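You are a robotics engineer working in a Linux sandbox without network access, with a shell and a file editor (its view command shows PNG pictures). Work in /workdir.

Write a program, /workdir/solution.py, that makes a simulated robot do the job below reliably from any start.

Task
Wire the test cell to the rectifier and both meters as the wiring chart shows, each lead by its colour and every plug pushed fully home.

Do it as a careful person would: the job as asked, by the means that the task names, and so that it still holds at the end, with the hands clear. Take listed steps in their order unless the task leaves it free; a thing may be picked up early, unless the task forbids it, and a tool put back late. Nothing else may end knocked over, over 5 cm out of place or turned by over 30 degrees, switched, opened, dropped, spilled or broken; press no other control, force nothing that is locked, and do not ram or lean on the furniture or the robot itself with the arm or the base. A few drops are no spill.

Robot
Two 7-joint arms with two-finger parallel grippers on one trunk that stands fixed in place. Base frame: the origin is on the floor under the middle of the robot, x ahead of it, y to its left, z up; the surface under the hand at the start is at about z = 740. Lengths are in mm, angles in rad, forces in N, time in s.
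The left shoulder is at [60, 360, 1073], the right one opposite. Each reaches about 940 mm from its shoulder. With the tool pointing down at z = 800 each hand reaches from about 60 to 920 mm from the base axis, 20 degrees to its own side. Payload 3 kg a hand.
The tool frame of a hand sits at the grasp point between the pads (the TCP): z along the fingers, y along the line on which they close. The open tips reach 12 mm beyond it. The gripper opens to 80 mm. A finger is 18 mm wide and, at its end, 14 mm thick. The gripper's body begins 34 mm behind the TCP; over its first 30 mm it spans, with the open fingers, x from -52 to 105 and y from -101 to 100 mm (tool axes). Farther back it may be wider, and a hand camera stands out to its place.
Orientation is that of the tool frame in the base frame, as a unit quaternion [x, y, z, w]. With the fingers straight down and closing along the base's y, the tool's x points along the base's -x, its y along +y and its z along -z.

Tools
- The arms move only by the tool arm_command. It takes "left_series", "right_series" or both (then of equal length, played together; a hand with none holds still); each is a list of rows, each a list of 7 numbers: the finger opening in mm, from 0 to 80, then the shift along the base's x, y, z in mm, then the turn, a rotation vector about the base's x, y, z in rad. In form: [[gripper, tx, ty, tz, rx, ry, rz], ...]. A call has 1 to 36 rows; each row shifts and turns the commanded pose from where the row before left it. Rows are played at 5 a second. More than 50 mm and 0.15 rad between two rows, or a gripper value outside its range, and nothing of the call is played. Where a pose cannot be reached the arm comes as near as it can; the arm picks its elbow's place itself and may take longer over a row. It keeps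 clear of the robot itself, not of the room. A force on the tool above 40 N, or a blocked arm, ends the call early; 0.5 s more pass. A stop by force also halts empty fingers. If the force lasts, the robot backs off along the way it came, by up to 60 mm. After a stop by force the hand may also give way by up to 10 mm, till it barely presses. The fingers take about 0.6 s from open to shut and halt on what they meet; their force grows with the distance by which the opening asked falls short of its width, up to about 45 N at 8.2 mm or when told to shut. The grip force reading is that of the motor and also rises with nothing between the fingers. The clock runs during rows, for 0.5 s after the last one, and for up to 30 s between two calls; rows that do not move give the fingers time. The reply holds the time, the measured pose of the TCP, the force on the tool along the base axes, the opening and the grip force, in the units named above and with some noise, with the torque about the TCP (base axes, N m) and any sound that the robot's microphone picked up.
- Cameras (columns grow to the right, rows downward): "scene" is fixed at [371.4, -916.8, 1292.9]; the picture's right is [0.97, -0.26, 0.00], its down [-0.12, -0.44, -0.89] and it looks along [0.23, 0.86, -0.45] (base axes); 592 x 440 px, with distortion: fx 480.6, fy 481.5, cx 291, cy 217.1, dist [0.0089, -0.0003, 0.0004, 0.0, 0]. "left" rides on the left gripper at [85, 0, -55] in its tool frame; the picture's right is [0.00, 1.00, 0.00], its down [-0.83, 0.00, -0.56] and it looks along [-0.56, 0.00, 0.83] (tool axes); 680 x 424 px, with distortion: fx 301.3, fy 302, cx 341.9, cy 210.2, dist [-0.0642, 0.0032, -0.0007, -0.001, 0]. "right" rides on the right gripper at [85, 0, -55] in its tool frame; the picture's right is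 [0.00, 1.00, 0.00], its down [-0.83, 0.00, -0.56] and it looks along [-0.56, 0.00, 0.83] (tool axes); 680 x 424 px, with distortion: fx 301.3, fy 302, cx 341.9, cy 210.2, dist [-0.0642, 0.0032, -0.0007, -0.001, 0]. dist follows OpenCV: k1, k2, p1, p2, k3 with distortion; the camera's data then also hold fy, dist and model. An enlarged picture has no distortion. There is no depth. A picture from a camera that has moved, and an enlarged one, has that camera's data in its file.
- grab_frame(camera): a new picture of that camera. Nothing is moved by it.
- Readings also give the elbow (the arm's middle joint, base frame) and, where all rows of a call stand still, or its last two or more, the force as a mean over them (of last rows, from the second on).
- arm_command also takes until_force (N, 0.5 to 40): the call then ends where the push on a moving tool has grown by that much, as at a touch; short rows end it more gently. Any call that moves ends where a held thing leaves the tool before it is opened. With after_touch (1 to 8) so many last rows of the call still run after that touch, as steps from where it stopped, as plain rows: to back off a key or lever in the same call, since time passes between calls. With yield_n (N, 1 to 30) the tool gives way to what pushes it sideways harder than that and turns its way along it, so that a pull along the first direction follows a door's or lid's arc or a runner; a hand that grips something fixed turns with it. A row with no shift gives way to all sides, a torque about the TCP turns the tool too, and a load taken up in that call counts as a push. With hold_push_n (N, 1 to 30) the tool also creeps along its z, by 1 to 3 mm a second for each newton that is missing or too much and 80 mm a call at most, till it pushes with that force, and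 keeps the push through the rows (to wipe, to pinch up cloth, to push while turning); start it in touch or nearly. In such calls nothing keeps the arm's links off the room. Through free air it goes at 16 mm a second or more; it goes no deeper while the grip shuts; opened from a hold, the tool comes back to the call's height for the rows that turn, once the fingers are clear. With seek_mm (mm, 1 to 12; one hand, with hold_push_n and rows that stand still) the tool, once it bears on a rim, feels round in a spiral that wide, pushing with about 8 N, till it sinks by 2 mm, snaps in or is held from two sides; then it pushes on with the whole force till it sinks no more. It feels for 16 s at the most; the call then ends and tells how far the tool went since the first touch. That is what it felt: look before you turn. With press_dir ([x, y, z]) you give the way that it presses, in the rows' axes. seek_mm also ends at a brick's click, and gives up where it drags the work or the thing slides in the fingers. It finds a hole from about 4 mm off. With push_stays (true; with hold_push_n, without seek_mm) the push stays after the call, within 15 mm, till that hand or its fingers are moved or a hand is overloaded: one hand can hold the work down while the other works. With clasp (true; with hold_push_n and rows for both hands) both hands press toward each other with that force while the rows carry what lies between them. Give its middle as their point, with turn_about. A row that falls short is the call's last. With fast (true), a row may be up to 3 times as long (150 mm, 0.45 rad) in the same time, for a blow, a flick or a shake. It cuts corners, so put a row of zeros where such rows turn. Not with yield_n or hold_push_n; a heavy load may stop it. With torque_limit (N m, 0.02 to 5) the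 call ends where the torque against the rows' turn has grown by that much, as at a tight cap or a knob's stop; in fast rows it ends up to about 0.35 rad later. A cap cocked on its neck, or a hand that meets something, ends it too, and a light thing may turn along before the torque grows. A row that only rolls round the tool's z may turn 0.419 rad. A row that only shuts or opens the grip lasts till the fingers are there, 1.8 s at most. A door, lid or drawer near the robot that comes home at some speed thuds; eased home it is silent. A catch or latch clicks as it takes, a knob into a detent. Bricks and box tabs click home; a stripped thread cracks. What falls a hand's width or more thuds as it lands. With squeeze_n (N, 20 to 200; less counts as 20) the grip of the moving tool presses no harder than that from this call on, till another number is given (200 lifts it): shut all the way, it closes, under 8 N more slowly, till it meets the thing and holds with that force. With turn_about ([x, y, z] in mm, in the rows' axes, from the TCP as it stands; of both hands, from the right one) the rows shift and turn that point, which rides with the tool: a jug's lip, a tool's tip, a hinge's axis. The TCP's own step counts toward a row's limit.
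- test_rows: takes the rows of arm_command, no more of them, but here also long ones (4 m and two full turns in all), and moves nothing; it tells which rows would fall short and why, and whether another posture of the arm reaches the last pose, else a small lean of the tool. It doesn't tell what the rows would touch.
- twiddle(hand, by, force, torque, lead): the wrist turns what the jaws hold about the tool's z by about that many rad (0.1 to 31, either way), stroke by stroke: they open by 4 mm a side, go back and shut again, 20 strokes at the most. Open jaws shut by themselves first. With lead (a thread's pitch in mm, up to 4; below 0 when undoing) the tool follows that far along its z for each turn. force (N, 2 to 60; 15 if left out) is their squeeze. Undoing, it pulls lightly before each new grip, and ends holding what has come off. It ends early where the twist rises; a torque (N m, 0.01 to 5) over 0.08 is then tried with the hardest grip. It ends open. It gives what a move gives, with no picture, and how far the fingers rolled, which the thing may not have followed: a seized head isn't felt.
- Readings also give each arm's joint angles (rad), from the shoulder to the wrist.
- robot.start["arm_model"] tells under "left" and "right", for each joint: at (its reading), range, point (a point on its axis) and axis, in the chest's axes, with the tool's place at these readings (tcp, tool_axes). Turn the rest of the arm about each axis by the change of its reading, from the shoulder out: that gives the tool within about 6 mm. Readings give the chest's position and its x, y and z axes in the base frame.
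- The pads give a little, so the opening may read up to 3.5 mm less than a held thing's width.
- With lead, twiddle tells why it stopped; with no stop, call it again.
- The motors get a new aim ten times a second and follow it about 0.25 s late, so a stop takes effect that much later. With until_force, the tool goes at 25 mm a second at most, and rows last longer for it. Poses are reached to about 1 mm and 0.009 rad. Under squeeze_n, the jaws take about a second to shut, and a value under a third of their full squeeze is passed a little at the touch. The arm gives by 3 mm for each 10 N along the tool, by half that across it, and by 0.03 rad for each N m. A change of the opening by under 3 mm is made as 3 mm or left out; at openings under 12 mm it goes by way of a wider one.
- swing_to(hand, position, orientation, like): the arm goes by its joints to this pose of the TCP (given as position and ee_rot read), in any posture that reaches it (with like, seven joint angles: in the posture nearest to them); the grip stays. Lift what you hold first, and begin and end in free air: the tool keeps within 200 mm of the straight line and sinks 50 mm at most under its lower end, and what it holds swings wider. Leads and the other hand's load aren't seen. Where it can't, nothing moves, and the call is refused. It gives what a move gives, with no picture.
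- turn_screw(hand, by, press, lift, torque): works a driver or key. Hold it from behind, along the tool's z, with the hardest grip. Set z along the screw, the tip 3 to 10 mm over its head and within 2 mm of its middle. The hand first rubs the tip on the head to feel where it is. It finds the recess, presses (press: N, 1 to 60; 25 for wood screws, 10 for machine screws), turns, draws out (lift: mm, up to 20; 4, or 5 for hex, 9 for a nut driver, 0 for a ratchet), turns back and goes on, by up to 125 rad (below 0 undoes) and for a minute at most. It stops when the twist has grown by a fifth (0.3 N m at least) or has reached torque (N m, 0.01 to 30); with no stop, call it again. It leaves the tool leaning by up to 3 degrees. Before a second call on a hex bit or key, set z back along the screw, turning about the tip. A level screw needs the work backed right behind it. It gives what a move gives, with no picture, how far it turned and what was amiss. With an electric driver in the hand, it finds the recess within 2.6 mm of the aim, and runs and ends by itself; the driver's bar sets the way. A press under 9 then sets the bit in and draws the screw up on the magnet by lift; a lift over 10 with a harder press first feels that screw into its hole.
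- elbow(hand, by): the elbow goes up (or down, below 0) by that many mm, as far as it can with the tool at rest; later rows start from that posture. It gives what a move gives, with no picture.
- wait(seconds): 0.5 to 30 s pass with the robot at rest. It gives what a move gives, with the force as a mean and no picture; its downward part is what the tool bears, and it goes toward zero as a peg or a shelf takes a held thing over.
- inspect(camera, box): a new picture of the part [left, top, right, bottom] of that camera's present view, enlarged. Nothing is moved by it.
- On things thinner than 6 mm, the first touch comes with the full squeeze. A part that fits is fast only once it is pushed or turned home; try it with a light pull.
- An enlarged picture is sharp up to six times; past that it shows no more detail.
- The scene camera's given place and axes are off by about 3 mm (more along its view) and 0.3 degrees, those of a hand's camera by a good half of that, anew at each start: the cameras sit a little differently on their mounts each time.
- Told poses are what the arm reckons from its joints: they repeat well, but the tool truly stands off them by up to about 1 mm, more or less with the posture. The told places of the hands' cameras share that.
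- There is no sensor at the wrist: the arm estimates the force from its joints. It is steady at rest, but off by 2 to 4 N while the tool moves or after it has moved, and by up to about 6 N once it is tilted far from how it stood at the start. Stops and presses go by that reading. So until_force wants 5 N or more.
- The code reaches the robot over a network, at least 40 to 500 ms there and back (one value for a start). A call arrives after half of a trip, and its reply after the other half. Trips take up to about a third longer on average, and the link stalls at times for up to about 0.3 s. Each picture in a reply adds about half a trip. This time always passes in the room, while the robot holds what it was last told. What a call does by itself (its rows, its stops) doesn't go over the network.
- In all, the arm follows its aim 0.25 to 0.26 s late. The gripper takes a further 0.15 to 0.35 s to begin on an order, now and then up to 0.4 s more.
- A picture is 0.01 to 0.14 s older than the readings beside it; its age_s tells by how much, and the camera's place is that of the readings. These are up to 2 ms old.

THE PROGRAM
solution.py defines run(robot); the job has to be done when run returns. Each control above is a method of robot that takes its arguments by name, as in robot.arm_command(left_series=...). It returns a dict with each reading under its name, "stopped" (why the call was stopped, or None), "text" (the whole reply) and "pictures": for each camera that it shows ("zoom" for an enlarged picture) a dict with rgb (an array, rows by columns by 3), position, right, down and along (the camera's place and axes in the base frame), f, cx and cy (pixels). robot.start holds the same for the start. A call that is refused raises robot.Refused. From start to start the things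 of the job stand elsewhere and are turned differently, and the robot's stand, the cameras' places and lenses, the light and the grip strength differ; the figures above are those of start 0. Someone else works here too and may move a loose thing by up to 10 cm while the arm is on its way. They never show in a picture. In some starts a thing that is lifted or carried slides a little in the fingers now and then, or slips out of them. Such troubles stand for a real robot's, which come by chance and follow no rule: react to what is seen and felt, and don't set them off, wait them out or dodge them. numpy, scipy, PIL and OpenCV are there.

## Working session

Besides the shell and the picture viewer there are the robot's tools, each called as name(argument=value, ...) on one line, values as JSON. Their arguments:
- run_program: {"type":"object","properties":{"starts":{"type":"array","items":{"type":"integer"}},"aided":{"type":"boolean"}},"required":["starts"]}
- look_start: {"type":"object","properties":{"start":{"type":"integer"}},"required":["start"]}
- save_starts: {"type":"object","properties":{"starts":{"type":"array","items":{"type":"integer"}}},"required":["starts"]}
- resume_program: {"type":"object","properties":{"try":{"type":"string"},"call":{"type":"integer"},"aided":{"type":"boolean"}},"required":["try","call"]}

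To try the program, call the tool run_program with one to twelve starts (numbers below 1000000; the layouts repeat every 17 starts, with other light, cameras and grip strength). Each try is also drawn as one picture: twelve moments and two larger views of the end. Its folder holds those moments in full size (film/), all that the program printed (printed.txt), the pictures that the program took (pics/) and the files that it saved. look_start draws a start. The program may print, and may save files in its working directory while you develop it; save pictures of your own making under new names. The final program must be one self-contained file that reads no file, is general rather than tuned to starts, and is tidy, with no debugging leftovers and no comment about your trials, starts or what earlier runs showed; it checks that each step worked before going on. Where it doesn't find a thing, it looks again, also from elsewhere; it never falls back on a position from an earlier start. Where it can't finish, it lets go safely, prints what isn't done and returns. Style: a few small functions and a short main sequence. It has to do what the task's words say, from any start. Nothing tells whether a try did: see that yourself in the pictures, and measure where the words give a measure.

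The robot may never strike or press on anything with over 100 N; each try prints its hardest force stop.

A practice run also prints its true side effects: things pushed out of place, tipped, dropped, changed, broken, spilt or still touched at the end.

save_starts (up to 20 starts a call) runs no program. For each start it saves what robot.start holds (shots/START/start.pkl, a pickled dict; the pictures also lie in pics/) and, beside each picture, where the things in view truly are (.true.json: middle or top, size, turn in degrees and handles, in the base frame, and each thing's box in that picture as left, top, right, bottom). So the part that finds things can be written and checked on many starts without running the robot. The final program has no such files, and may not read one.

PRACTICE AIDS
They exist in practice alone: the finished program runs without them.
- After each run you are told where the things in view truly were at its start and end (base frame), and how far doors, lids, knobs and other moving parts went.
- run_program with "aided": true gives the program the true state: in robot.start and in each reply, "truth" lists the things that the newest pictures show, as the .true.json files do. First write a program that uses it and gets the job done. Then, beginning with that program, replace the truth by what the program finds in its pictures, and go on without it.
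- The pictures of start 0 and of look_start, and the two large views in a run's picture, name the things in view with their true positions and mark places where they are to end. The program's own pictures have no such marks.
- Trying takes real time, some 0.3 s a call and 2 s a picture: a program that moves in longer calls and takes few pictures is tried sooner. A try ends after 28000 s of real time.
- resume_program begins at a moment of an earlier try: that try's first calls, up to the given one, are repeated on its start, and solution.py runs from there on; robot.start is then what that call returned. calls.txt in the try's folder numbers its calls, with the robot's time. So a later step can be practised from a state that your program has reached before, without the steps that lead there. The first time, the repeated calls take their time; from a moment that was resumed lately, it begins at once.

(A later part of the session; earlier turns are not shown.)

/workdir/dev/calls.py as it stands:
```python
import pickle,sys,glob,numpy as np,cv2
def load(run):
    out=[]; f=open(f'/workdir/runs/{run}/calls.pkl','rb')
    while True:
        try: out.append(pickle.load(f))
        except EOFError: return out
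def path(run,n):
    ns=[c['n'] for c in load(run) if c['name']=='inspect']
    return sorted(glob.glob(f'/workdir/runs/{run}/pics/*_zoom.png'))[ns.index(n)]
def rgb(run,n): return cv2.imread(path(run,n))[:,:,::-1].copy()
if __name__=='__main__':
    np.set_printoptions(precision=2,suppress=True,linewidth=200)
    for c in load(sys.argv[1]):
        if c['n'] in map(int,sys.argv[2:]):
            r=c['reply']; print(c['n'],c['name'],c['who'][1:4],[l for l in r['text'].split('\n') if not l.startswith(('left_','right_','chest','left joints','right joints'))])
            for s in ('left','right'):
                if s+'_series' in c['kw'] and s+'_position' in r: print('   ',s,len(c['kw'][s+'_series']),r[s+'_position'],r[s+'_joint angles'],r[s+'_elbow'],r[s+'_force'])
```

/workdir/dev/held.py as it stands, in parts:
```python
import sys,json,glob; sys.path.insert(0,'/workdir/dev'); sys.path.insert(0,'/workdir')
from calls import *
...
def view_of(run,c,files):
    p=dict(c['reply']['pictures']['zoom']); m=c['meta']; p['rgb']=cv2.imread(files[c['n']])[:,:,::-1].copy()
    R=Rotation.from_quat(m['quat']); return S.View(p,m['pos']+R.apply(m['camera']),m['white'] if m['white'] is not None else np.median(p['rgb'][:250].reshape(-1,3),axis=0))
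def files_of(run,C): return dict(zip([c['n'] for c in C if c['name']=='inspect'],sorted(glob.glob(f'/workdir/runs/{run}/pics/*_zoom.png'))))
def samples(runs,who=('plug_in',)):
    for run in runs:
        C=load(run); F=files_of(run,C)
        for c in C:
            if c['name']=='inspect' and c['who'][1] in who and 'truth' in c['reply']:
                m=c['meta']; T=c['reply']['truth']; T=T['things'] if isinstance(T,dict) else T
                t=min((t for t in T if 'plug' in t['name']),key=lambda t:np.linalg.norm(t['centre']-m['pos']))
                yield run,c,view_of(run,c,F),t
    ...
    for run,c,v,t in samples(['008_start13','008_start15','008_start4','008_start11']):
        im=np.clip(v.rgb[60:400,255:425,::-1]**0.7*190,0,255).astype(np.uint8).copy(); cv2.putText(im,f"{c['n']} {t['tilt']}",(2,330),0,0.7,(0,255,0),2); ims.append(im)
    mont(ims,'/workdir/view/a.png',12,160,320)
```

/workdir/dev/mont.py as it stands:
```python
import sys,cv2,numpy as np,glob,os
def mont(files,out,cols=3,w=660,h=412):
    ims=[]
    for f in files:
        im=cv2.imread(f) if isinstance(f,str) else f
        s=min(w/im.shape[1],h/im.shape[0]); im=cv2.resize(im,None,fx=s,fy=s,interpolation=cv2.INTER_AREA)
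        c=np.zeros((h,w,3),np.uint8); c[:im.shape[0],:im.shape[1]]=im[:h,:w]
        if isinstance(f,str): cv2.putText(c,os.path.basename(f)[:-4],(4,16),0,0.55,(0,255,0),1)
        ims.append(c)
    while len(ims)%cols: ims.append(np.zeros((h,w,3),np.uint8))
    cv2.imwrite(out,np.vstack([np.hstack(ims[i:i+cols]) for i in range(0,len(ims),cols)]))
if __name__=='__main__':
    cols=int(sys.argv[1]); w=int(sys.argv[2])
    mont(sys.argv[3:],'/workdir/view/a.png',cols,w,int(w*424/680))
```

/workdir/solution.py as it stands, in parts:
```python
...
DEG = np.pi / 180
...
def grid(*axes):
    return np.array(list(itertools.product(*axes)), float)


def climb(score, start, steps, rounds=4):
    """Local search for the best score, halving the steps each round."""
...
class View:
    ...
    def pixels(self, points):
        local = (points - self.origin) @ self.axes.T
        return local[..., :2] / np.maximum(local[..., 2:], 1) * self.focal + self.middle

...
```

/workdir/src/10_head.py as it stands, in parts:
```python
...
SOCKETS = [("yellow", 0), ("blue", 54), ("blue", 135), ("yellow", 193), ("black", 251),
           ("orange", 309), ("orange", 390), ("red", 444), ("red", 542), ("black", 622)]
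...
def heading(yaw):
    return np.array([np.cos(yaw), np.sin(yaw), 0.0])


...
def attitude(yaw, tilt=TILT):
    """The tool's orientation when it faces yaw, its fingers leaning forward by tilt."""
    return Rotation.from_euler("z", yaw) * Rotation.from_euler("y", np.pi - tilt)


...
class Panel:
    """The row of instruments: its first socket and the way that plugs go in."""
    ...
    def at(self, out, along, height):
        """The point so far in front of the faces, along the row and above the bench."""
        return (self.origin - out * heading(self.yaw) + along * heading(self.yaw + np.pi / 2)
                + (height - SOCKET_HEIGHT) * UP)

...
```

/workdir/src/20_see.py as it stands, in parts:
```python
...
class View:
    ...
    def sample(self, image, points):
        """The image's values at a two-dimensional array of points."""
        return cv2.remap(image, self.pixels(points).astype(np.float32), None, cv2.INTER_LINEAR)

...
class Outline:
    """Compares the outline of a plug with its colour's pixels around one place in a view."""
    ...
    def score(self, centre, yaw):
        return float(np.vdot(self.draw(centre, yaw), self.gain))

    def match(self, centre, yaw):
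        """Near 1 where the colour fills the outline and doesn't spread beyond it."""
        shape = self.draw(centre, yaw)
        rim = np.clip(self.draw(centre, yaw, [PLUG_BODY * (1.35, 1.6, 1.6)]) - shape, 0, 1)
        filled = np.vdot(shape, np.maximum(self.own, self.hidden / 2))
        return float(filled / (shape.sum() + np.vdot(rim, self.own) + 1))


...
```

View /workdir/view/a.png

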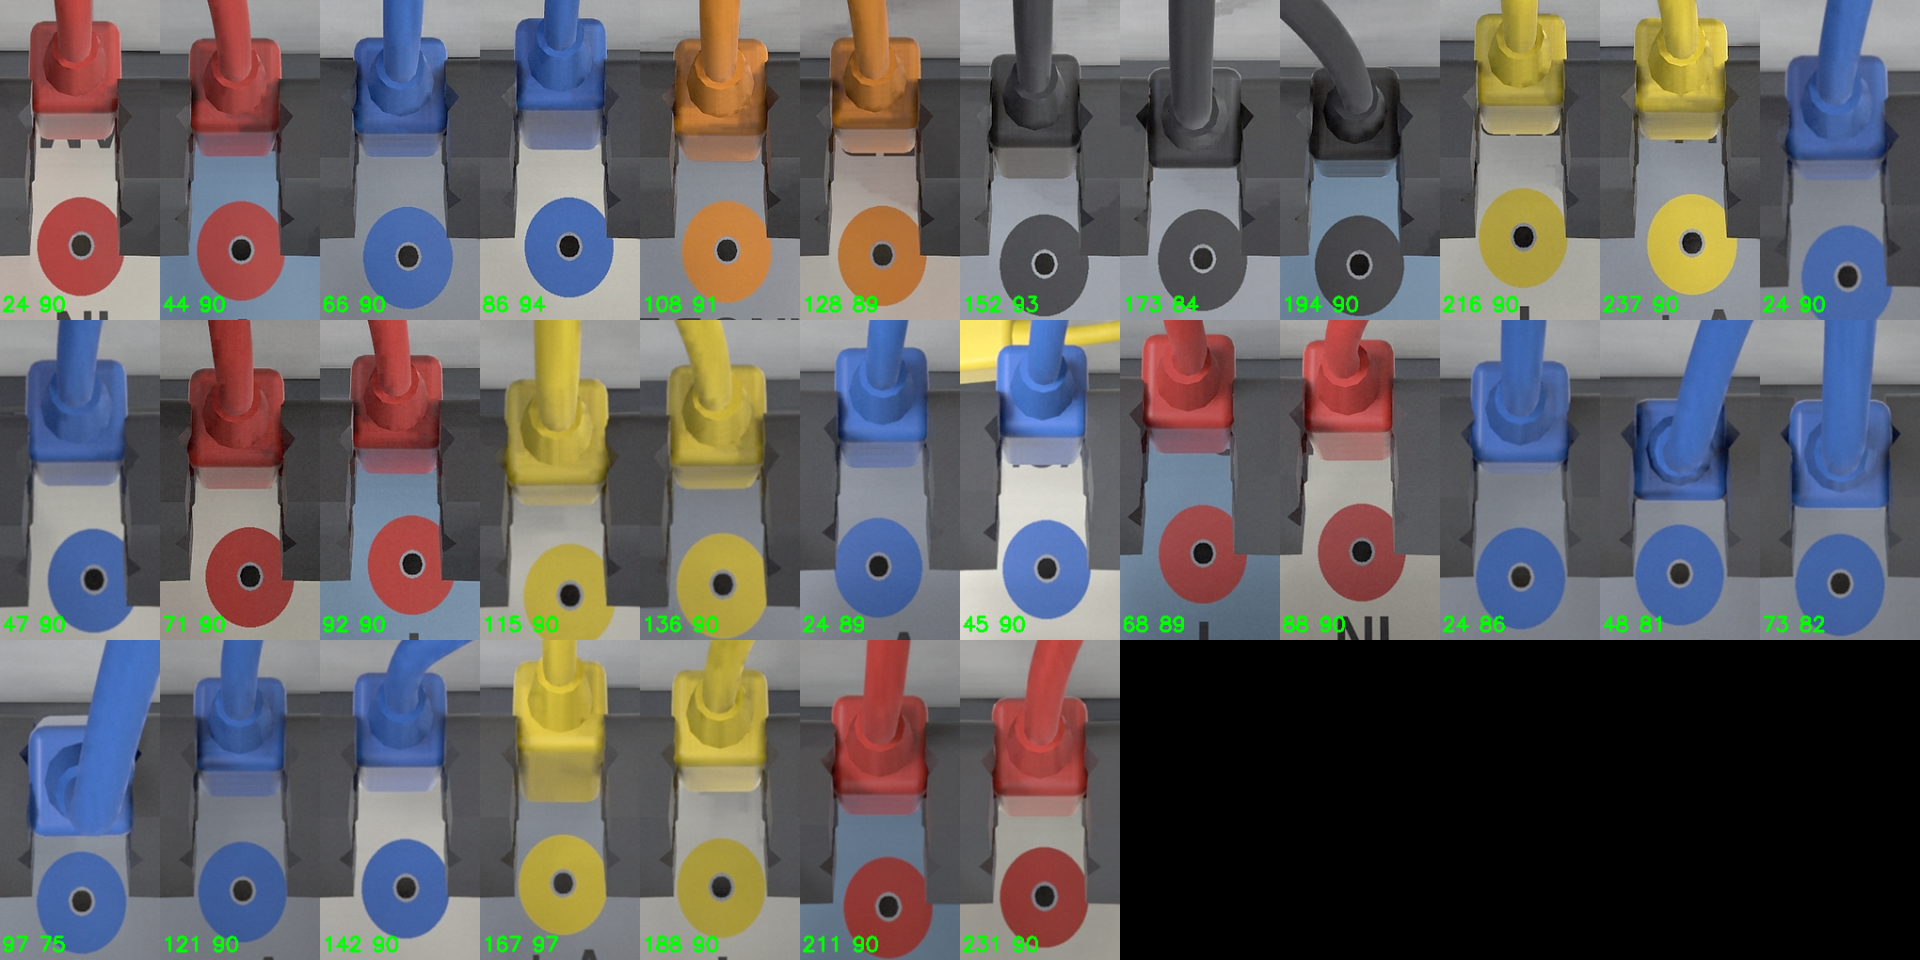

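```bash
cd /workdir && python3 dev/ins.py 008_start13 008_start15 008_start4 008_start11
```

```text
13 27 l red 7 [-37.   0.  -2.] tilt 90 yaw -161.0 hand tilt 28.0 yaw 0.1 roll -0.0 o 11.9 9.4/-0.8/0.7 S27.9/0.2/2.0*
13 47 l red 8 [-38.   0.   0.] tilt 90 yaw 86.0 hand tilt 27.8 yaw 0.3 roll -0.4 o 12.2 16.5/0.7/-0.5 28.0/0.6/-0.1*
13 69 r blu 2 [-38.   0.   0.] tilt 90 yaw -168.0 hand tilt 28.0 yaw 0.1 roll 0.1 o 11.9 16.1/0.9/-0.3 27.4/1.1/0.0*
13 89 r blu 1 [-37.   0.   0.] tilt 94 yaw -178.0 hand tilt 28.1 yaw -0.0 roll -0.1 o 11.9 16.5/0.9/-1.0 27.0/1.3/0.0*
13 111 r ora 5 [-39.  -1.   0.] tilt 91 yaw -147.0 hand tilt 28.1 yaw -0.0 roll -0.1 o 11.9 16.2/1.3/0.0 28.7/1.3/0.2*
13 131 l ora 6 [-35.  -1.  -1.] tilt 90 yaw 31.0 hand tilt 28.1 yaw 0.2 roll -0.1 o 11.9 17.5/0.9/0.6 25.6/1.1/0.4*
13 176 l bla 4 [-39.  -1.   2.] tilt 85 yaw 177.0 hand tilt 28.2 yaw 0.1 roll 0.4 o 12.4 16.1/1.2/0.4 17.6/1.2/0.1 30.1/1.2/-3.1*
13 197 l bla 9 [-33.  -1.  -1.] tilt 90 yaw 5.0 hand tilt 28.0 yaw -0.1 roll 0.1 o 11.9 16.5/1.3/0.3 22.9/1.1/0.3*
13 219 r yel 0 [-36.  -1.   0.] tilt 90 yaw -59.0 hand tilt 27.9 yaw -0.1 roll 0.2 o 11.9 17.6/1.1/0.5 26.1/1.4/0.3*
13 240 r yel 3 [-38.  -2.   0.] tilt 90 yaw -138.0 hand tilt 28.1 yaw 0.3 roll -0.3 o 12.2 16.8/2.2/-0.5 27.9/2.3/-0.1*
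15 27 r blu 2 [-40.  -1.  -2.] tilt 90 yaw -19.0 hand tilt 28.1 yaw 0.1 roll 0.1 o 11.9 11.9/-0.6/-0.3 S25.2/1.9/2.5 28.1/2.1/2.2 30.0/2.0/2.1*
15 50 r blu 1 [-39.  -2.   0.] tilt 90 yaw -123.0 hand tilt 28.0 yaw 0.1 roll -0.1 o 11.9 17.2/1.4/0.4 29.3/1.8/0.2*
15 74 l red 7 [-40.  -2.   0.] tilt 90 yaw 59.0 hand tilt 28.0 yaw 0.6 roll 0.1 o 11.9 12.3/0.2/-0.6 S25.7/3.3/0.9 30.5/3.3/0.8*
15 95 l red 8 [-36.  -2.   0.] tilt 91 yaw -140.0 hand tilt 28.2 yaw 0.2 roll -0.1 o 11.8 16.5/1.7/-0.3 26.6/2.2/-0.2*
15 118 r yel 0 [-40.  -1.   0.] tilt 90 yaw 171.0 hand tilt 28.1 yaw 0.5 roll -0.0 o 11.9 17.1/1.5/-0.1 30.2/1.7/0.3*
15 139 r yel 3 [-37.  -2.   0.] tilt 90 yaw -66.0 hand tilt 28.1 yaw -0.2 roll -0.2 o 12.0 8.8/1.0/-0.5 S27.0/2.8/-0.5*
4 27 r blu 2 [-39.   1.   0.] tilt 90 yaw 75.0 hand tilt 28.1 yaw 0.1 roll -0.3 o 12.2 16.8/0.0/0.3 29.2/0.4/0.3*
4 48 r blu 1 [-38.   1.  -1.] tilt 90 yaw 0.0 hand tilt 28.2 yaw 0.2 roll -0.1 o 11.9 16.8/0.1/0.4 27.9/0.3/0.9*
4 71 l red 8 [-39.  -1.   0.] tilt 89 yaw -90.0 hand tilt 28.0 yaw 0.1 roll -0.0 o 12.2 17.3/0.6/0.2 29.1/1.1/-0.4*
4 91 l red 7 [-37.  -1.   1.] tilt 90 yaw -89.0 hand tilt 28.1 yaw -0.0 roll 0.0 o 12.2 15.4/1.0/-0.7 27.2/1.3/-0.9*
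11 27 r blu 2 [-42.   0.  -1.] tilt 86 yaw -4.0 hand tilt 28.0 yaw -0.3 roll 0.1 o 12.1 14.8/-0.2/-1.0 14.9/0.0/-2.2 15.3/0.1/-4.0
11 51 r blu 2 [-38.   0.   1.] tilt 81 yaw -2.0 hand tilt 28.1 yaw 0.2 roll 0.2 o 12.1 10.8/0.1/0.4 S16.1/0.7/2.9 16.1/0.7/2.8 16.3/0.7/2.7
11 76 r blu 2 [-43.   0.   3.] tilt 82 yaw -2.0 hand tilt 28.0 yaw 0.0 roll 0.1 o 12.1 17.0/-0.2/-0.1 21.1/0.5/0.7 24.8/0.3/-0.9
11 100 r blu 2 [-46.   1.   2.] tilt 76 yaw 4.0 hand tilt 28.1 yaw -0.0 roll 0.0 o 12.3 17.8/-0.8/0.3 19.2/0.5/0.3 19.7/0.4/-0.9
11 124 r blu 2 [-36.   1.   0.] tilt 90 yaw -40.0 hand tilt 27.8 yaw 0.0 roll -0.4 o 11.9 17.2/-0.3/0.2 26.7/0.1/0.0*
11 145 r blu 1 [-38.   0.   0.] tilt 90 yaw -91.0 hand tilt 28.2 yaw -0.1 roll 0.0 o 12.1 16.6/1.2/0.0 28.0/1.3/-0.2*
11 170 r yel 3 [-39.   0.   1.] tilt 98 yaw 2.0 hand tilt 27.8 yaw -0.1 roll 0.1 o 11.7 11.4/0.3/-1.0 S32.2/0.8/1.3*
11 191 r yel 0 [-41.   1.   1.] tilt 90 yaw 130.0 hand tilt 28.2 yaw -0.3 roll -0.1 o 12.1 17.7/-0.1/-0.7 31.1/-0.1/-0.4*
11 214 l red 8 [-41.  -1.   0.] tilt 90 yaw 74.0 hand tilt 28.1 yaw -0.0 roll 0.4 o 12.1 17.9/0.8/0.1 30.7/0.8/0.5*
11 234 l red 7 [-39.   0.   1.] tilt 90 yaw 166.0 hand tilt 28.0 yaw -0.2 roll 0.2 o 12.1 16.7/0.9/-0.8 28.7/0.4/-1.0*
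```

```bash
cd /workdir && cat > dev/h2.py <<'EOF'
import sys; sys.path.insert(0,'/workdir/dev')
from held import *
from mont import mont
import numpy as np
ims=[]
RUNS=['008_start13','008_start15','008_start4','008_start11']
pick={('008_start13',24),('008_start13',66),('008_start13',152),('008_start13',173),('008_start13',194),('008_start13',216),('008_start11',24),('008_start11',97),('008_start11',167),('008_start15',115)}
for run,c,v,t in samples(RUNS):
    if (run,c['n']) not in pick: continue
    m=c['meta']; R=Rotation.from_quat(m['quat'])*S.attitude(0).inv()
    ys=np.arange(-10,10,0.1); zs=np.arange(10,-24,-0.1)
    P=np.stack(np.broadcast_arrays(-2.3,-ys[None],zs[:,None]),-1)
    im=v.sample(v.rgb,m['pos']+P@R.as_matrix().T)
    L=cv2.GaussianBlur(np.log(im+0.04),(0,0),1.2)
    g=np.linalg.norm(cv2.Sobel(L,-1,0,1),axis=2); h=np.linalg.norm(cv2.Sobel(L,-1,1,0),axis=2)
    a=np.clip(im[:,:,::-1]**0.7*190,0,255).astype(np.uint8).copy(); cv2.putText(a,f"{c['n']} {t['tilt']}",(2,330),0,0.7,(0,255,0),2)
    b=np.clip(np.stack([h,g,g],-1)**0.6*200,0,255).astype(np.uint8)
    ims.append(np.vstack([a,b]))
cv2.imwrite('view/a.png',np.hstack(ims)); print(v.size,v.focal)
EOF
python3 dev/h2.py
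```

```text
[680 423] 768.3
```

View /workdir/view/a.png

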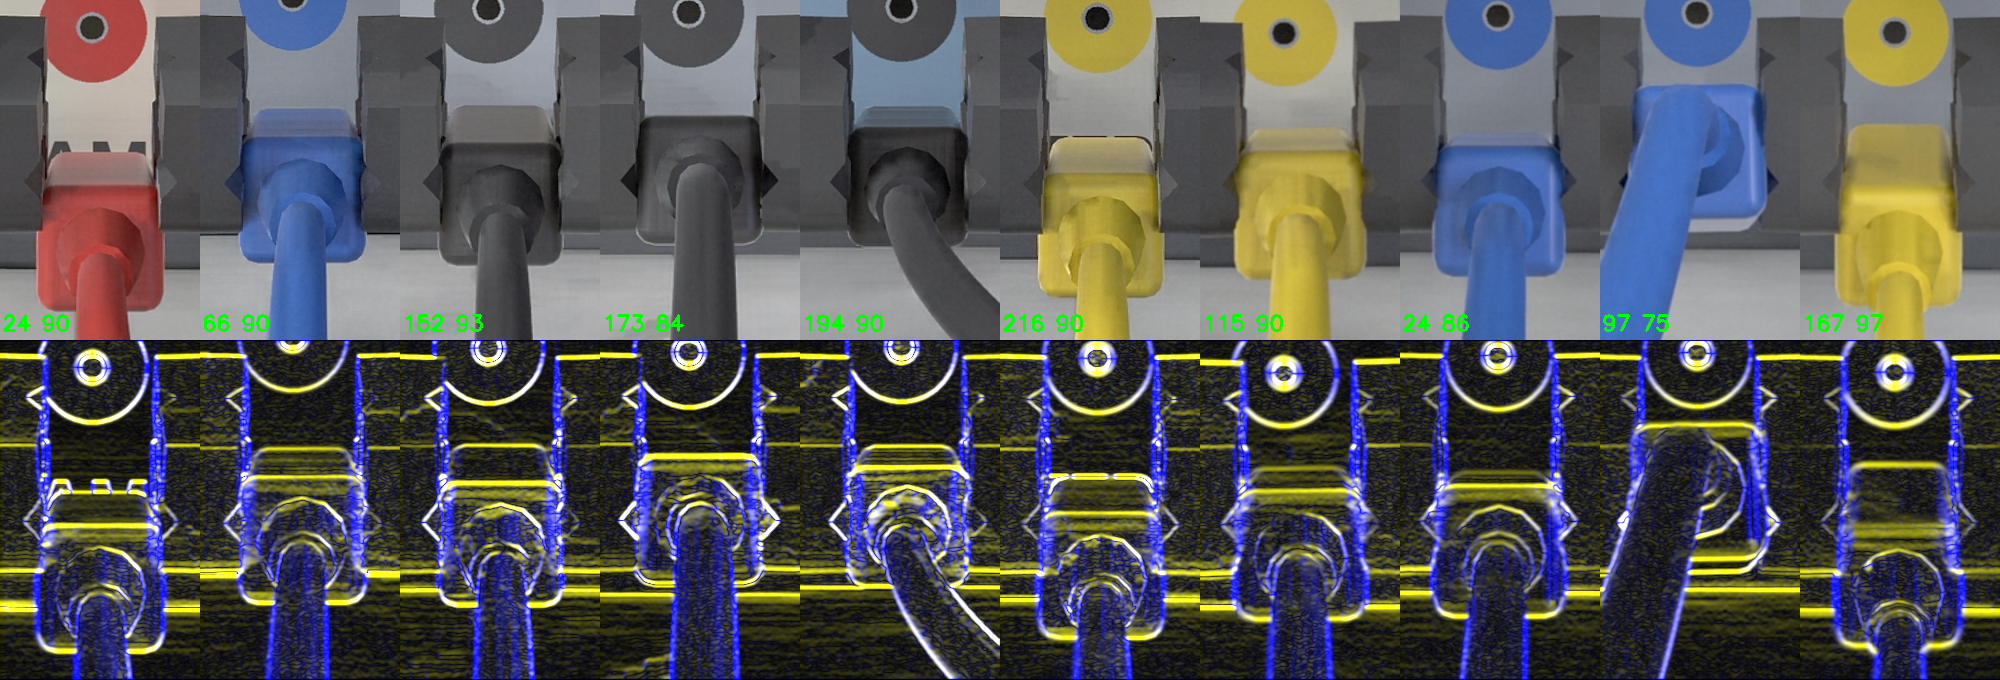

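```bash
cd /workdir && cat > dev/h3.py <<'EOF'
import sys; sys.path.insert(0,'/workdir/dev')
from held import *
import numpy as np, pickle, os, time
from solution import grid,norm,DEG
RUNS=['008_start13','008_start15','008_start4','008_start11']
def arc(x,r,a=80): 
    t=np.linspace(-a,a,12)*DEG; return np.column_stack([np.full(12,x),r*np.sin(t),r*np.cos(t)])
def fit(v,pos,R,P):
    L=cv2.GaussianBlur(np.log(v.rgb+0.04),(0,0),P['blur'])
    g=np.sqrt((cv2.Sobel(L,-1,0,1)**2+cv2.Sobel(L,-1,1,0)**2).sum(axis=2)); g=g/(g+P['sat'])
    across=np.linspace(-4.5,4.5,12); sides=np.r_[np.linspace(-5,-3,6),np.linspace(3,5,6)]
    E=np.array([grid([30-1.2],across,[6.5]),grid([P['xt']],across,[P['zt']]),grid([P['xb']],sides,[-6.5]),grid([1.2],[-6.5,6.5],np.linspace(-5,-1,6)),arc(0,P['r0']),arc(-P['ls'],P['r1'])])
    best=(-1,)
    sh=grid(np.arange(-10,10.1,1.5),[0],np.arange(-5,9,0.15))
    for p in np.arange(-20,16.1,1.0):
        pts=Rotation.from_euler('y',-p*DEG).apply(E.reshape(-1,3))+[-2.3,0,-10.3]
        W=pos+(pts+sh[:,None])@R.as_matrix().T
        s=v.sample(g,W).reshape(len(sh),6,12).mean(axis=2)
        px=v.pixels(W[:,[5,17]])[...,1]; vis=px[:,0]-px[:,1]
        s[:,0]=np.where(vis>P['vis'],s[:,0],P['neutral'])
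        sc=s@P['w']; k=sc.argmax()
        if sc[k]>best[0]: best=(sc[k],p,sh[k],s[k],W[k])
    return best
if __name__=='__main__':
    P=dict(blur=1.0,sat=0.4,xt=0.3,zt=6.2,xb=1.0,r0=4.5,r1=3,ls=10,vis=5,neutral=0.3,w=np.ones(6))
    for a in sys.argv[1:]: k,x=a.split('='); P[k]=float(x)
    ims=[]
    for run,c,v,t in samples(RUNS):
        m=c['meta']; R=Rotation.from_quat(m['quat'])*S.attitude(0).inv()
        sc,p,sh,s,W=fit(v,m['pos'],R,P)
        true=R.inv().apply(np.array(t['centre'])-m['pos'])
        mid=np.array([-2.3,0,-10.3])+sh+Rotation.from_euler('y',-p*DEG).apply([19,0,0])
        print(run[-2:],c['n'],t['name'][:3],'tilt',t['tilt']-90,'fit %.0f'%p,sh[[0,2]].round(1),'err',(mid-true).round(1),(s*100).astype(int))
        im=cv2.resize(np.clip(v.rgb[:,:,::-1]**0.7*190,0,255).astype(np.uint8),None,fx=2,fy=2)
        for u in v.pixels(W): cv2.circle(im,tuple((u*2+.5).round().astype(int).tolist()),1,(0,255,0),-1)
        ims.append(im[130:560,540:820][::-1].copy())
    from mont import mont
    mont(ims[:2]+ims[6:10]+ims[-11:-3],'/workdir/view/a.png',7,280,430)
EOF
python3 dev/h3.py
```

```text
13 24 red tilt 0 fit -1 [ 2. -5.] err [ 2.1 -0.5 -0.3] [84 79 90 86 52 50]
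13 44 red tilt 0 fit 1 [ 5.  -3.5] err [ 5.5 -0.4 -1.3] [79 53 89 83 73 66]
13 66 blu tilt 0 fit 0 [ 3.5 -0.5] err [ 3.9 -0.1 -0.2] [76 43 89 75 70 62]
13 86 blu tilt 4 fit 4 [ 3.5 -3.8] err [ 3.9 -0.5 -1.2] [80 59 87 83 75 67]
13 108 ora tilt 1 fit 1 [ 3.5 -0.5] err [ 5.   0.8 -0.7] [75 48 84 82 77 75]
13 128 ora tilt -1 fit 0 [ 2.  -2.9] err [-0.1 -1.4  0.3] [89 84 87 82 52 61]
13 152 bla tilt 3 fit 3 [ 3.5 -0.8] err [ 2.3 -0.9 -0.3] [79 78 90 82 56 53]
13 173 bla tilt -6 fit -4 [9.5 0.4] err [11.  -0.4 -1.7] [87 63 82 73 52 61]
13 194 bla tilt 0 fit -1 [8.  0.6] err [ 3.5 -1.4 -0.4] [79 89 57 57 61 64]
13 216 yel tilt 0 fit 0 [ 3.5 -4.4] err [ 2.   0.1 -1.1] [90 35 83 84 82 70]
13 237 yel tilt 0 fit 0 [ 2.  -2.9] err [ 3.  -0.  -1.1] [83 57 86 86 70 68]
15 24 blu tilt 0 fit 0 [ 0.5 -1.8] err [ 2.3 -0.  -0.2] [56 59 87 79 61 61]
15 47 blu tilt 0 fit 0 [ 2.  -4.4] err [ 3.2 -0.2 -1.1] [76 59 87 76 62 65]
15 71 red tilt 0 fit 1 [ 3.5 -1.7] err [ 5.  -0.1 -0.8] [82 62 91 77 69 59]
15 92 red tilt 0 fit 0 [ 5.  -3.9] err [ 2.3  0.5 -1.3] [80 53 89 83 72 66]
15 115 yel tilt 0 fit 0 [-1.  -1.2] err [ 1.3  0.  -1.3] [62 57 74 85 63 68]
15 136 yel tilt 0 fit 0 [ 2.  -3.6] err [ 1.   0.9 -0.2] [75 64 73 80 60 60]
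t4 24 blu tilt -1 fit 0 [ 3.5 -3.5] err [ 4.1 -1.4 -1.1] [69 55 86 80 73 67]
t4 45 blu tilt 0 fit 0 [ 3.5 -4.2] err [ 2.6 -0.5 -0.7] [82 59 86 84 68 54]
t4 68 red tilt -1 fit -1 [ 2.  -3.3] err [ 2.7  0.3 -1.3] [82 56 82 76 72 63]
t4 88 red tilt 0 fit 0 [ 2.  -2.3] err [ 1.3 -0.3 -0.1] [75 70 81 80 61 49]
11 24 blu tilt -4 fit -4 [-1.  -0.6] err [ 2.2 -0.4 -0.2] [50 63 84 80 62 61]
11 48 blu tilt -9 fit -3 [9.5 1.9] err [ 7.1 -0.9  0.1] [85 61 51 83 73 34]
11 73 blu tilt -8 fit -8 [-4.   5.1] err [-0.4 -0.7 -0.1] [30 80 74 81 58 60]
11 97 blu tilt -15 fit 1 [-5.5  6. ] err [ 0.9 -0.2  4.5] [48 78 49 66 42 30]
11 121 blu tilt 0 fit 0 [ 5.  -3.2] err [ 1.7 -0.5 -1. ] [67 58 85 78 62 55]
11 142 blu tilt 0 fit -1 [ 2. -3.] err [-0.2  0.1 -0.8] [64 80 79 79 49 40]
11 167 yel tilt 7 fit 6 [ 2.  -4.8] err [ 1.  -0.4 -0.8] [77 60 82 80 38 39]
11 188 yel tilt 0 fit 0 [ 2.  -3.3] err [ 2.5 -1.4 -0.6] [72 51 80 82 73 68]
11 211 red tilt 0 fit 0 [ 2.  -0.6] err [ 2.7 -0.5 -0.3] [76 59 82 77 55 63]
11 231 red tilt 0 fit -5 [ 9.5 -1.8] err [ 9.7 -0.6 -3.7] [85 64 77 69 51 37]
```

View /workdir/view/a.png

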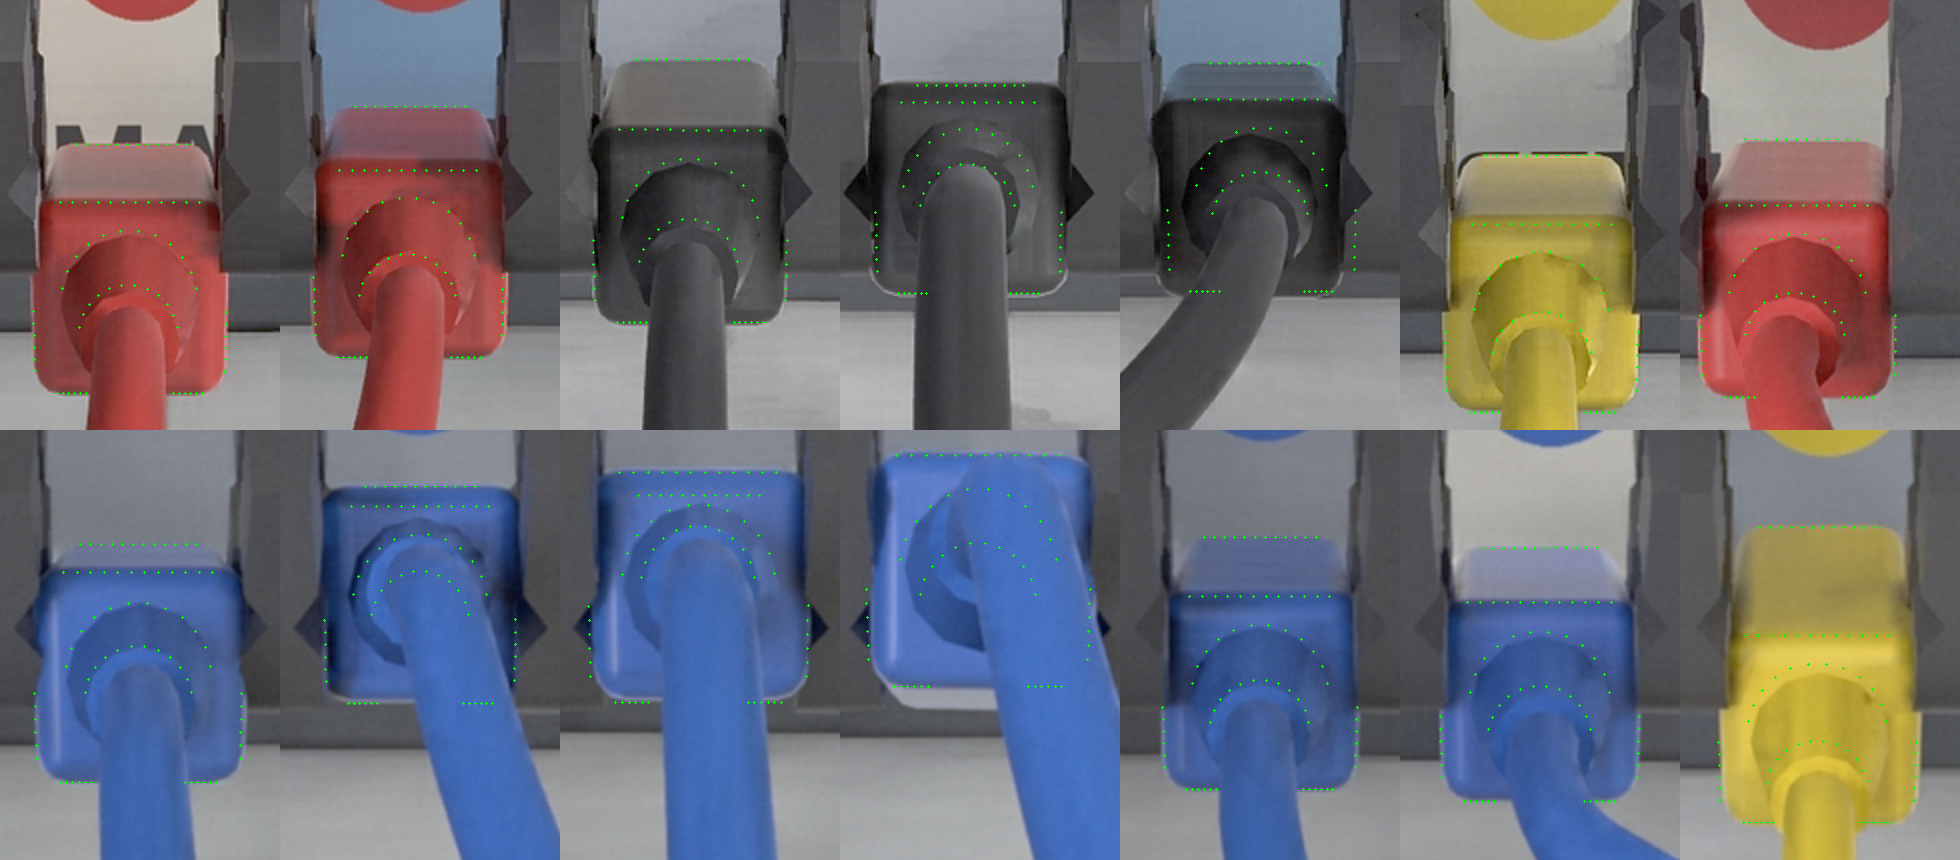

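```bash
cd /workdir && cat > dev/h3.py <<'EOF'
import sys; sys.path.insert(0,'/workdir/dev')
from held import *
import numpy as np, pickle, os, time
from solution import grid,norm,DEG,climb
RUNS=['008_start13','008_start15','008_start4','008_start11']
def arc(x,r,a=80): 
    t=np.linspace(-a,a,12)*DEG; return np.column_stack([np.full(12,x),r*np.sin(t),r*np.cos(t)])
def model(P):
    across=np.linspace(-4.5,4.5,12); sides=np.r_[np.linspace(-5,-3,6),np.linspace(3,5,6)]
    return np.array([grid([30-1.2],across,[6.5]),grid([P['xt']],across,[P['zt']]),grid([P['xb']],sides,[P['zb']]),grid([1.2],[-P['y'],P['y']],np.linspace(-5,P['top'],6)),arc(0,P['r0'],P['a']),arc(-P['ls'],P['r1'],P['a'])])
def edges(v,P):
    L=cv2.GaussianBlur(np.log(v.rgb+0.04),(0,0),P['blur'])
    g=(cv2.Sobel(L,-1,0,1)**2+cv2.Sobel(L,-1,1,0)**2).sum(axis=2); return g/(g+P['sat']**2)
def scores(v,g,pos,R,P,sh,p):
    pts=Rotation.from_euler('y',-p*DEG).apply(model(P).reshape(-1,3))+[-2.3,0,-10.3]
    W=pos+(pts+sh[:,None])@R.as_matrix().T
    s=v.sample(g,W).reshape(len(sh),6,12).mean(axis=2)
    px=v.pixels(W[:,[5,17]])[...,1]; vis=px[:,0]-px[:,1]
    s[:,0]=np.where(vis>P['vis'],s[:,0],P['neutral']*(sh[:,2]>P['zmin']))
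    return s@np.array([1,P['w1'],1,1,P['w4'],P['w5']]),s,W
def fit(v,pos,R,P):
    g=edges(v,P); best=(-1,)
    sh=grid(np.arange(-10,10.1,2),np.arange(-.9,.91,.3),np.arange(-7,9,0.2))
    for p in np.arange(-20,16.1,1.5):
        sc,s,W=scores(v,g,pos,R,P,sh,p); k=sc.argmax()
        if sc[k]>best[0]: best=(sc[k],p,sh[k],s[k],W[k])
    return best
if __name__=='__main__':
    P=dict(blur=1.0,sat=0.4,xt=0.3,zt=6.3,xb=1.0,zb=-6.5,y=6.5,top=-1,r0=4.4,r1=3,ls=10,vis=5,neutral=0.6,zmin=-9,w1=1,w4=1,w5=1,a=80,tune=0)
    for a in sys.argv[1:]: k,x=a.split('='); P[k]=float(x)
    ims=[]; D=[]
    for run,c,v,t in samples(RUNS):
        m=c['meta']; R=Rotation.from_quat(m['quat'])*S.attitude(0).inv()
        sc,p,sh,s,W=fit(v,m['pos'],R,P)
        true=R.inv().apply(np.array(t['centre'])-m['pos'])
        mid=np.array([-2.3,0,-10.3])+sh+Rotation.from_euler('y',-p*DEG).apply([19,0,0])
        if abs(t['tilt']-90-p)>1.6 or abs(t['tilt']-90)>2: print(run[-2:],c['n'],t['name'][:3],'tilt',t['tilt']-90,'fit %.0f'%p,sh.round(1),'err',(mid-true).round(1),(s*100).astype(int))
        D.append((v,edges(v,P),m['pos'],R,sh,p,mid-true,sc,t['tilt']-90))
    E=np.array([d[6] for d in D]); print('err',E.mean(0).round(2),E.std(0).round(2),'scores',np.sort([d[7] for d in D]).round(1)[:8])
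    if P['tune']:
        keys=['zt','zb','y','r0','r1','ls']; good=[d for d in D if abs(d[5]-d[8])<2]
        X=[np.r_[d[4],d[5]] for d in good]
        for it in range(3):
            X=[climb(lambda x: scores(d[0],d[1],d[2],d[3],P,x[None,:3],x[3])[0][0],x,[1,.1,.1,.5],3)[0] for d,x in zip(good,X)]
            b,top=climb(lambda q: sum(scores(d[0],d[1],d[2],d[3],{**P,**dict(zip(keys,q))},x[None,:3],x[3])[0][0] for d,x in zip(good,X)),[P[k] for k in keys],[.1,.1,.1,.1,.1,.6],3)
            P.update(zip(keys,b)); print(dict(zip(keys,b.round(2))),top/len(good))
EOF
time python3 dev/h3.py tune=1
```

```text
13 86 blu tilt 4 fit 4 [ 4.  -0.  -3.8] err [ 4.4 -0.5 -1.2] [96 62 98 95 87 73]
13 128 ora tilt -1 fit 1 [ 4.  -0.  -3.4] err [ 1.9 -1.4  0.2] [88 89 97 96 87 78]
13 152 bla tilt 3 fit 2 [ 4.  -0.  -0.8] err [ 2.8 -0.9 -0.5] [92 98 97 94 67 49]
13 173 bla tilt -6 fit -5 [ 2.  -0.   2.2] err [ 3.5 -0.4 -0.2] [60 99 93 81 75 76]
11 24 blu tilt -4 fit -16 [ 0.  -0.  -0.6] err [ 2.5 -0.4 -3.9] [60 92 96 92 67 56]
11 48 blu tilt -9 fit -14 [ 6.  -0.   3.4] err [ 3.  -0.9 -2. ] [60 97 48 88 89 83]
11 73 blu tilt -8 fit -6 [-2.   0.3  5. ] err [ 1.7 -0.4  0.3] [60 91 87 93 67 69]
11 97 blu tilt -15 fit -20 [-6.   0.3  6.4] err [-0.7  0.1 -1.9] [60 88 49 87 44 36]
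11 167 yel tilt 7 fit 8 [ 6.   0.3 -6.2] err [ 4.9 -0.1 -1.4] [87 79 95 93 73 77]
err [ 2.  -0.3 -0.8] [1.3 0.6 0.8] scores [3.7 4.6 4.7 4.7 4.7 4.7 4.7 4.7]
{'zt': np.float64(6.5), 'zb': np.float64(-6.48), 'y': np.float64(6.4), 'r0': np.float64(4.38), 'r1': np.float64(2.98), 'ls': np.float64(10.75)} 5.278185670022611
{'zt': np.float64(6.52), 'zb': np.float64(-6.45), 'y': np.float64(6.38), 'r0': np.float64(4.38), 'r1': np.float64(2.98), 'ls': np.float64(10.9)} 5.340295398676837
{'zt': np.float64(6.52), 'zb': np.float64(-6.4), 'y': np.float64(6.38), 'r0': np.float64(4.38), 'r1': np.float64(2.98), 'ls': np.float64(10.9)} 5.347878345736751
real	0m35.512s
user	0m33.271s
sys	0m3.785s
```

```bash
cd /workdir && B="zt=6.5 zb=-6.45 y=6.4 r0=4.4 r1=3 ls=11"; for x in "neutral=0.45" "neutral=0.5 w5=1.5 w4=1.5 a=100 top=1" "neutral=0.4 sat=0.25"; do echo $x; python3 dev/h3.py $B $x > /tmp/o_$RANDOM.txt & done; wait; for f in $(ls -tr /tmp/o_*.txt); do cat $f; echo; done; rm /tmp/o_*.txt
```

```text
neutral=0.45
neutral=0.5 w5=1.5 w4=1.5 a=100 top=1
neutral=0.4 sat=0.25
13 86 blu tilt 4 fit 4 [ 4.  -0.  -3.8] err [ 4.4 -0.5 -1.2] [98 87 99 96 94 85]
13 152 bla tilt 3 fit 4 [ 6.  -0.  -1.4] err [ 4.7 -0.9 -0.6] [91 96 98 95 90 82]
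13 173 bla tilt -6 fit -4 [10.  -0.   0.2] err [11.5 -0.4 -1.8] [99 84 95 94 63 82]
11 24 blu tilt -4 fit -4 [ 0.  -0.  -0.8] err [ 3.2 -0.4 -0.1] [61 98 97 92 85 87]
11 48 blu tilt -9 fit -10 [ 6.  -0.   3.2] err [ 3.3 -0.9 -0.8] [40 98 56 96 91 92]
11 73 blu tilt -8 fit -8 [-4.   0.3  5. ] err [-0.4 -0.4 -0.2] [40 93 93 97 78 86]
11 97 blu tilt -15 fit -20 [-6.   0.9  6.2] err [-0.7  0.7 -2.1] [40 94 58 86 38 66]
11 167 yel tilt 7 fit 7 [ 2.   0.3 -5.2] err [ 1.  -0.1 -0.9] [96 79 96 97 88 89]
err [ 2.  -0.3 -0.7] [2.2 0.7 0.5] scores [3.9 4.8 4.9 5.2 5.2 5.3 5.4 5.4]

13 86 blu tilt 4 fit 4 [ 2.  -0.  -3.4] err [ 2.4 -0.5 -0.8] [95 79 97 94 84 72]
13 152 bla tilt 3 fit 4 [ 6.  -0.  -1.4] err [ 4.7 -0.9 -0.6] [81 91 97 93 77 73]
13 173 bla tilt -6 fit -5 [ 0.  -0.   2.4] err [ 1.5 -0.4 -0. ] [50 95 90 83 76 78]
11 24 blu tilt -4 fit -4 [ 0.  -0.  -0.8] err [ 3.2 -0.4 -0.1] [38 95 93 86 73 73]
11 48 blu tilt -9 fit -14 [ 4.  -0.   3.4] err [ 1.  -0.9 -2. ] [50 97 48 88 82 83]
11 73 blu tilt -8 fit -8 [ 0.  -0.   4.6] err [ 3.6 -0.7 -0.6] [50 95 82 89 65 68]
11 97 blu tilt -15 fit -20 [-6.   0.3  6.2] err [-0.7  0.1 -2.1] [50 89 43 83 40 37]
11 167 yel tilt 7 fit 7 [ 2.   0.3 -5.2] err [ 1.  -0.1 -0.9] [91 60 92 94 75 72]
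err [ 1.7 -0.4 -0.7] [1.3 0.6 0.5] scores [3.8 5.2 5.3 5.4 5.4 5.5 5.5 5.5]

13 86 blu tilt 4 fit 4 [ 2.  -0.  -3.4] err [ 2.4 -0.5 -0.8] [95 79 97 95 88 70]
13 152 bla tilt 3 fit 2 [ 2.  -0.  -0.6] err [ 0.8 -0.9 -0.3] [93 97 98 91 73 60]
13 173 bla tilt -6 fit -4 [10.  -0.   0.2] err [11.5 -0.4 -1.8] [98 68 91 88 46 72]
11 24 blu tilt -4 fit -4 [ 0.  -0.  -0.8] err [ 3.2 -0.4 -0.1] [38 95 93 84 76 74]
11 48 blu tilt -9 fit -10 [ 6.  -0.   3.2] err [ 3.3 -0.9 -0.8] [45 96 50 90 82 84]
11 73 blu tilt -8 fit -8 [-4.   0.3  5. ] err [-0.4 -0.4 -0.2] [45 86 88 93 63 72]
11 97 blu tilt -15 fit -20 [-6.   0.3  6.2] err [-0.7  0.1 -2.1] [45 89 43 82 40 39]
11 167 yel tilt 7 fit 7 [ 2.   0.3 -5.2] err [ 1.  -0.1 -0.9] [91 60 92 94 78 78]
err [ 1.9 -0.3 -0.7] [2.1 0.6 0.5] scores [3.4 4.5 4.5 4.6 4.7 4.7 4.9 4.9]
```

```bash
cd /workdir && cat > dev/snap.py <<'EOF'
import sys,glob,os; sys.path.insert(0,'/workdir/dev')
from calls import *
for d in sorted(glob.glob('/workdir/runs/'+sys.argv[1]+'*')):
    run=os.path.basename(d)
    try: C=load(run)
    except Exception: continue
    o=[]
    for c in C:
        if 'snap' in c['reply']['text']:
            side='left' if 'left_series' in c['kw'] else 'right'
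            o.append(f"{c['kw'].get('until_force',c['kw'].get('hold_push_n'))}{'s' if 'seek_mm' in c['kw'] else ''}:{c['reply'][side+'_force'][0]:.0f}")
    print(run,*o)
EOF
python3 dev/snap.py 00[5678]; python3 - <<'EOF'
import sys; sys.path.insert(0,'/workdir/dev')
from calls import *
C=load('008_start13')
for c in C:
    if c['n'] in (28,29,48,49): print(c['n'],{k:v for k,v in c['kw'].items() if 'series' not in k},[l for l in c['reply']['text'].split('\n') if not l.startswith(('left_','right_','chest'))], c['reply']['left_force'])
EOF
```

```text
007_start0
007_start1 24:-4 24:-3 24:-4 24:-1 20s:-0 20s:-2 24:-2 24:-4 24:-6
007_start10 24:-10 24:-9 24:-3 24:-4 24:-4 24:-3 24:-2
007_start6 20s:-3 24:-3 24:-3 24:-3 24:-1 24:-4 24:-2 24:-3 24:-3 24:-4
008_start11 24:-1 24:-4 20s:-1 24:-1 24:-5 24:-6
008_start13 20s:-2 24:-3 24:-7 24:-6 24:-5 24:-3 35:-5 24:-4 24:-6 24:-6
008_start15 35:-20 24:-2 24:-1 24:-2 24:-2 20s:-0
008_start4 24:-5 24:-4 24:-3 24:-5
28 {'until_force': 12} ['time: 55.9', "left joints allow a turn about the tool's z of: [4.887, -2.443]", "stopped in row 6 (left hand): the force on the tool changed by as much as was asked; the commanded pose now lies on the row's line, as far along as the tool got"] [-3.5, 2.2, -0.2]
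29 {'hold_push_n': 20, 'press_dir': [0.9999985471110827, 0.0017046336039691955, 0.0], 'seek_mm': 5} ['time: 60.6', "left joints allow a turn about the tool's z of: [4.712, -2.269]", 'the left tool went since the first touch: [18.2, 1.3, 1.3]', 'heard: snap', 'stopped in row 2 (left hand): it sank and bears again, or is held from two sides; the commanded pose is now the measured one'] [-1.5, 3.0, -0.1]
48 {'until_force': 12} ['time: 93.6', "left joints allow a turn about the tool's z of: [4.712, -2.793]"] [-6.0, 3.6, 1.6]
49 {'until_force': 24} ['time: 96.6', "left joints allow a turn about the tool's z of: [4.712, -2.618]", 'heard: snap', "stopped in row 11 (left hand): the force on the tool changed by as much as was asked; the commanded pose now lies on the row's line, as far along as the tool got"] [-3.4, 3.2, 0.6]
```

```bash
cd /workdir && cat > dev/seat.py <<'EOF'
import sys; sys.path.insert(0,'/workdir/dev')
from held import *
import numpy as np, os, collections
res=collections.defaultdict(list); neg=collections.defaultdict(list)
for d in sorted(glob.glob('/workdir/runs/'+sys.argv[1]+'*')):
    run=os.path.basename(d)
    try: C=load(run)
    except Exception: continue
    F=files_of(run,C)
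    for c in C:
        if c['name']=='inspect' and 'survey' in c['who'] and c['meta']['home'] and len(c['meta']['home'])%3==1:
            m=c['meta']; v=view_of(run,c,F); panel=S.Panel(*m['panel'])
            for i in range(10):
                if (S.SOCKETS[i][1]>311)!=(m['side']=='left'): continue
                home=panel.at(15,S.SOCKETS[i][1],48); o=S.Outline(v,S.SOCKETS[i][0],home); h=S.heading(panel.yaw)
                g=max(np.arange(-3,19),key=lambda g:o.score(home-g*h,panel.yaw))
                (res if i in m['home'] else neg)[i].append((g,o.match(home-g*h,panel.yaw),run,c['n']))
for i in range(10):
    r=res[i]; n=neg[i]
    print(i,len(r),'gaps',dict(collections.Counter(int(x[0]) for x in r)),'match',np.sort([x[1] for x in r])[[0,1,-1]].round(2) if len(r)>1 else '','neg max',np.sort([x[1] for x in n])[-3:].round(2), min(r,key=lambda x:x[1])[2:] if r else '')
EOF
python3 dev/seat.py 00[678]
```

```text
0 9 gaps {-1: 7, -2: 2} match [0.8 0.8 0.8] neg max [0.4 0.4 0.4] ('008_start11', 199)
1 15 gaps {-2: 5, 0: 2, -1: 8} match [0.8 0.8 0.8] neg max [0.3 0.3 0.4] ('007_start10', 310)
2 18 gaps {-3: 8, -1: 2, -2: 8} match [0.8 0.8 0.8] neg max [0.4 0.4 0.4] ('007_start6', 217)
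3 10 gaps {-3: 1, -1: 3, -2: 6} match [0.8 0.8 0.8] neg max [0.4 0.4 0.4] ('007_start6', 199)
4 3 gaps {0: 1, -3: 2} match [0.7 0.7 0.7] neg max [0.3 0.3 0.5] ('007_start6', 269)
5 7 gaps {-3: 2, -2: 4, -1: 1} match [0.8 0.8 0.8] neg max [0.3 0.3 0.3] ('007_start10', 310)
6 6 gaps {-3: 1, -1: 2, -2: 2, 0: 1} match [0.8 0.8 0.8] neg max [0.4 0.4 0.4] ('007_start1', 240)
7 18 gaps {-2: 13, -3: 2, -1: 3} match [0.8 0.8 0.8] neg max [0.3 0.3 0.4] ('007_start10', 325)
8 17 gaps {-2: 8, 0: 2, -1: 7} match [0.8 0.8 0.8] neg max [0.4 0.4 0.4] ('007_start10', 325)
9 2 gaps {-1: 1, -2: 1} match [0.7 0.7 0.7] neg max [0.4 0.4 0.4] ('008_start13', 247)
```

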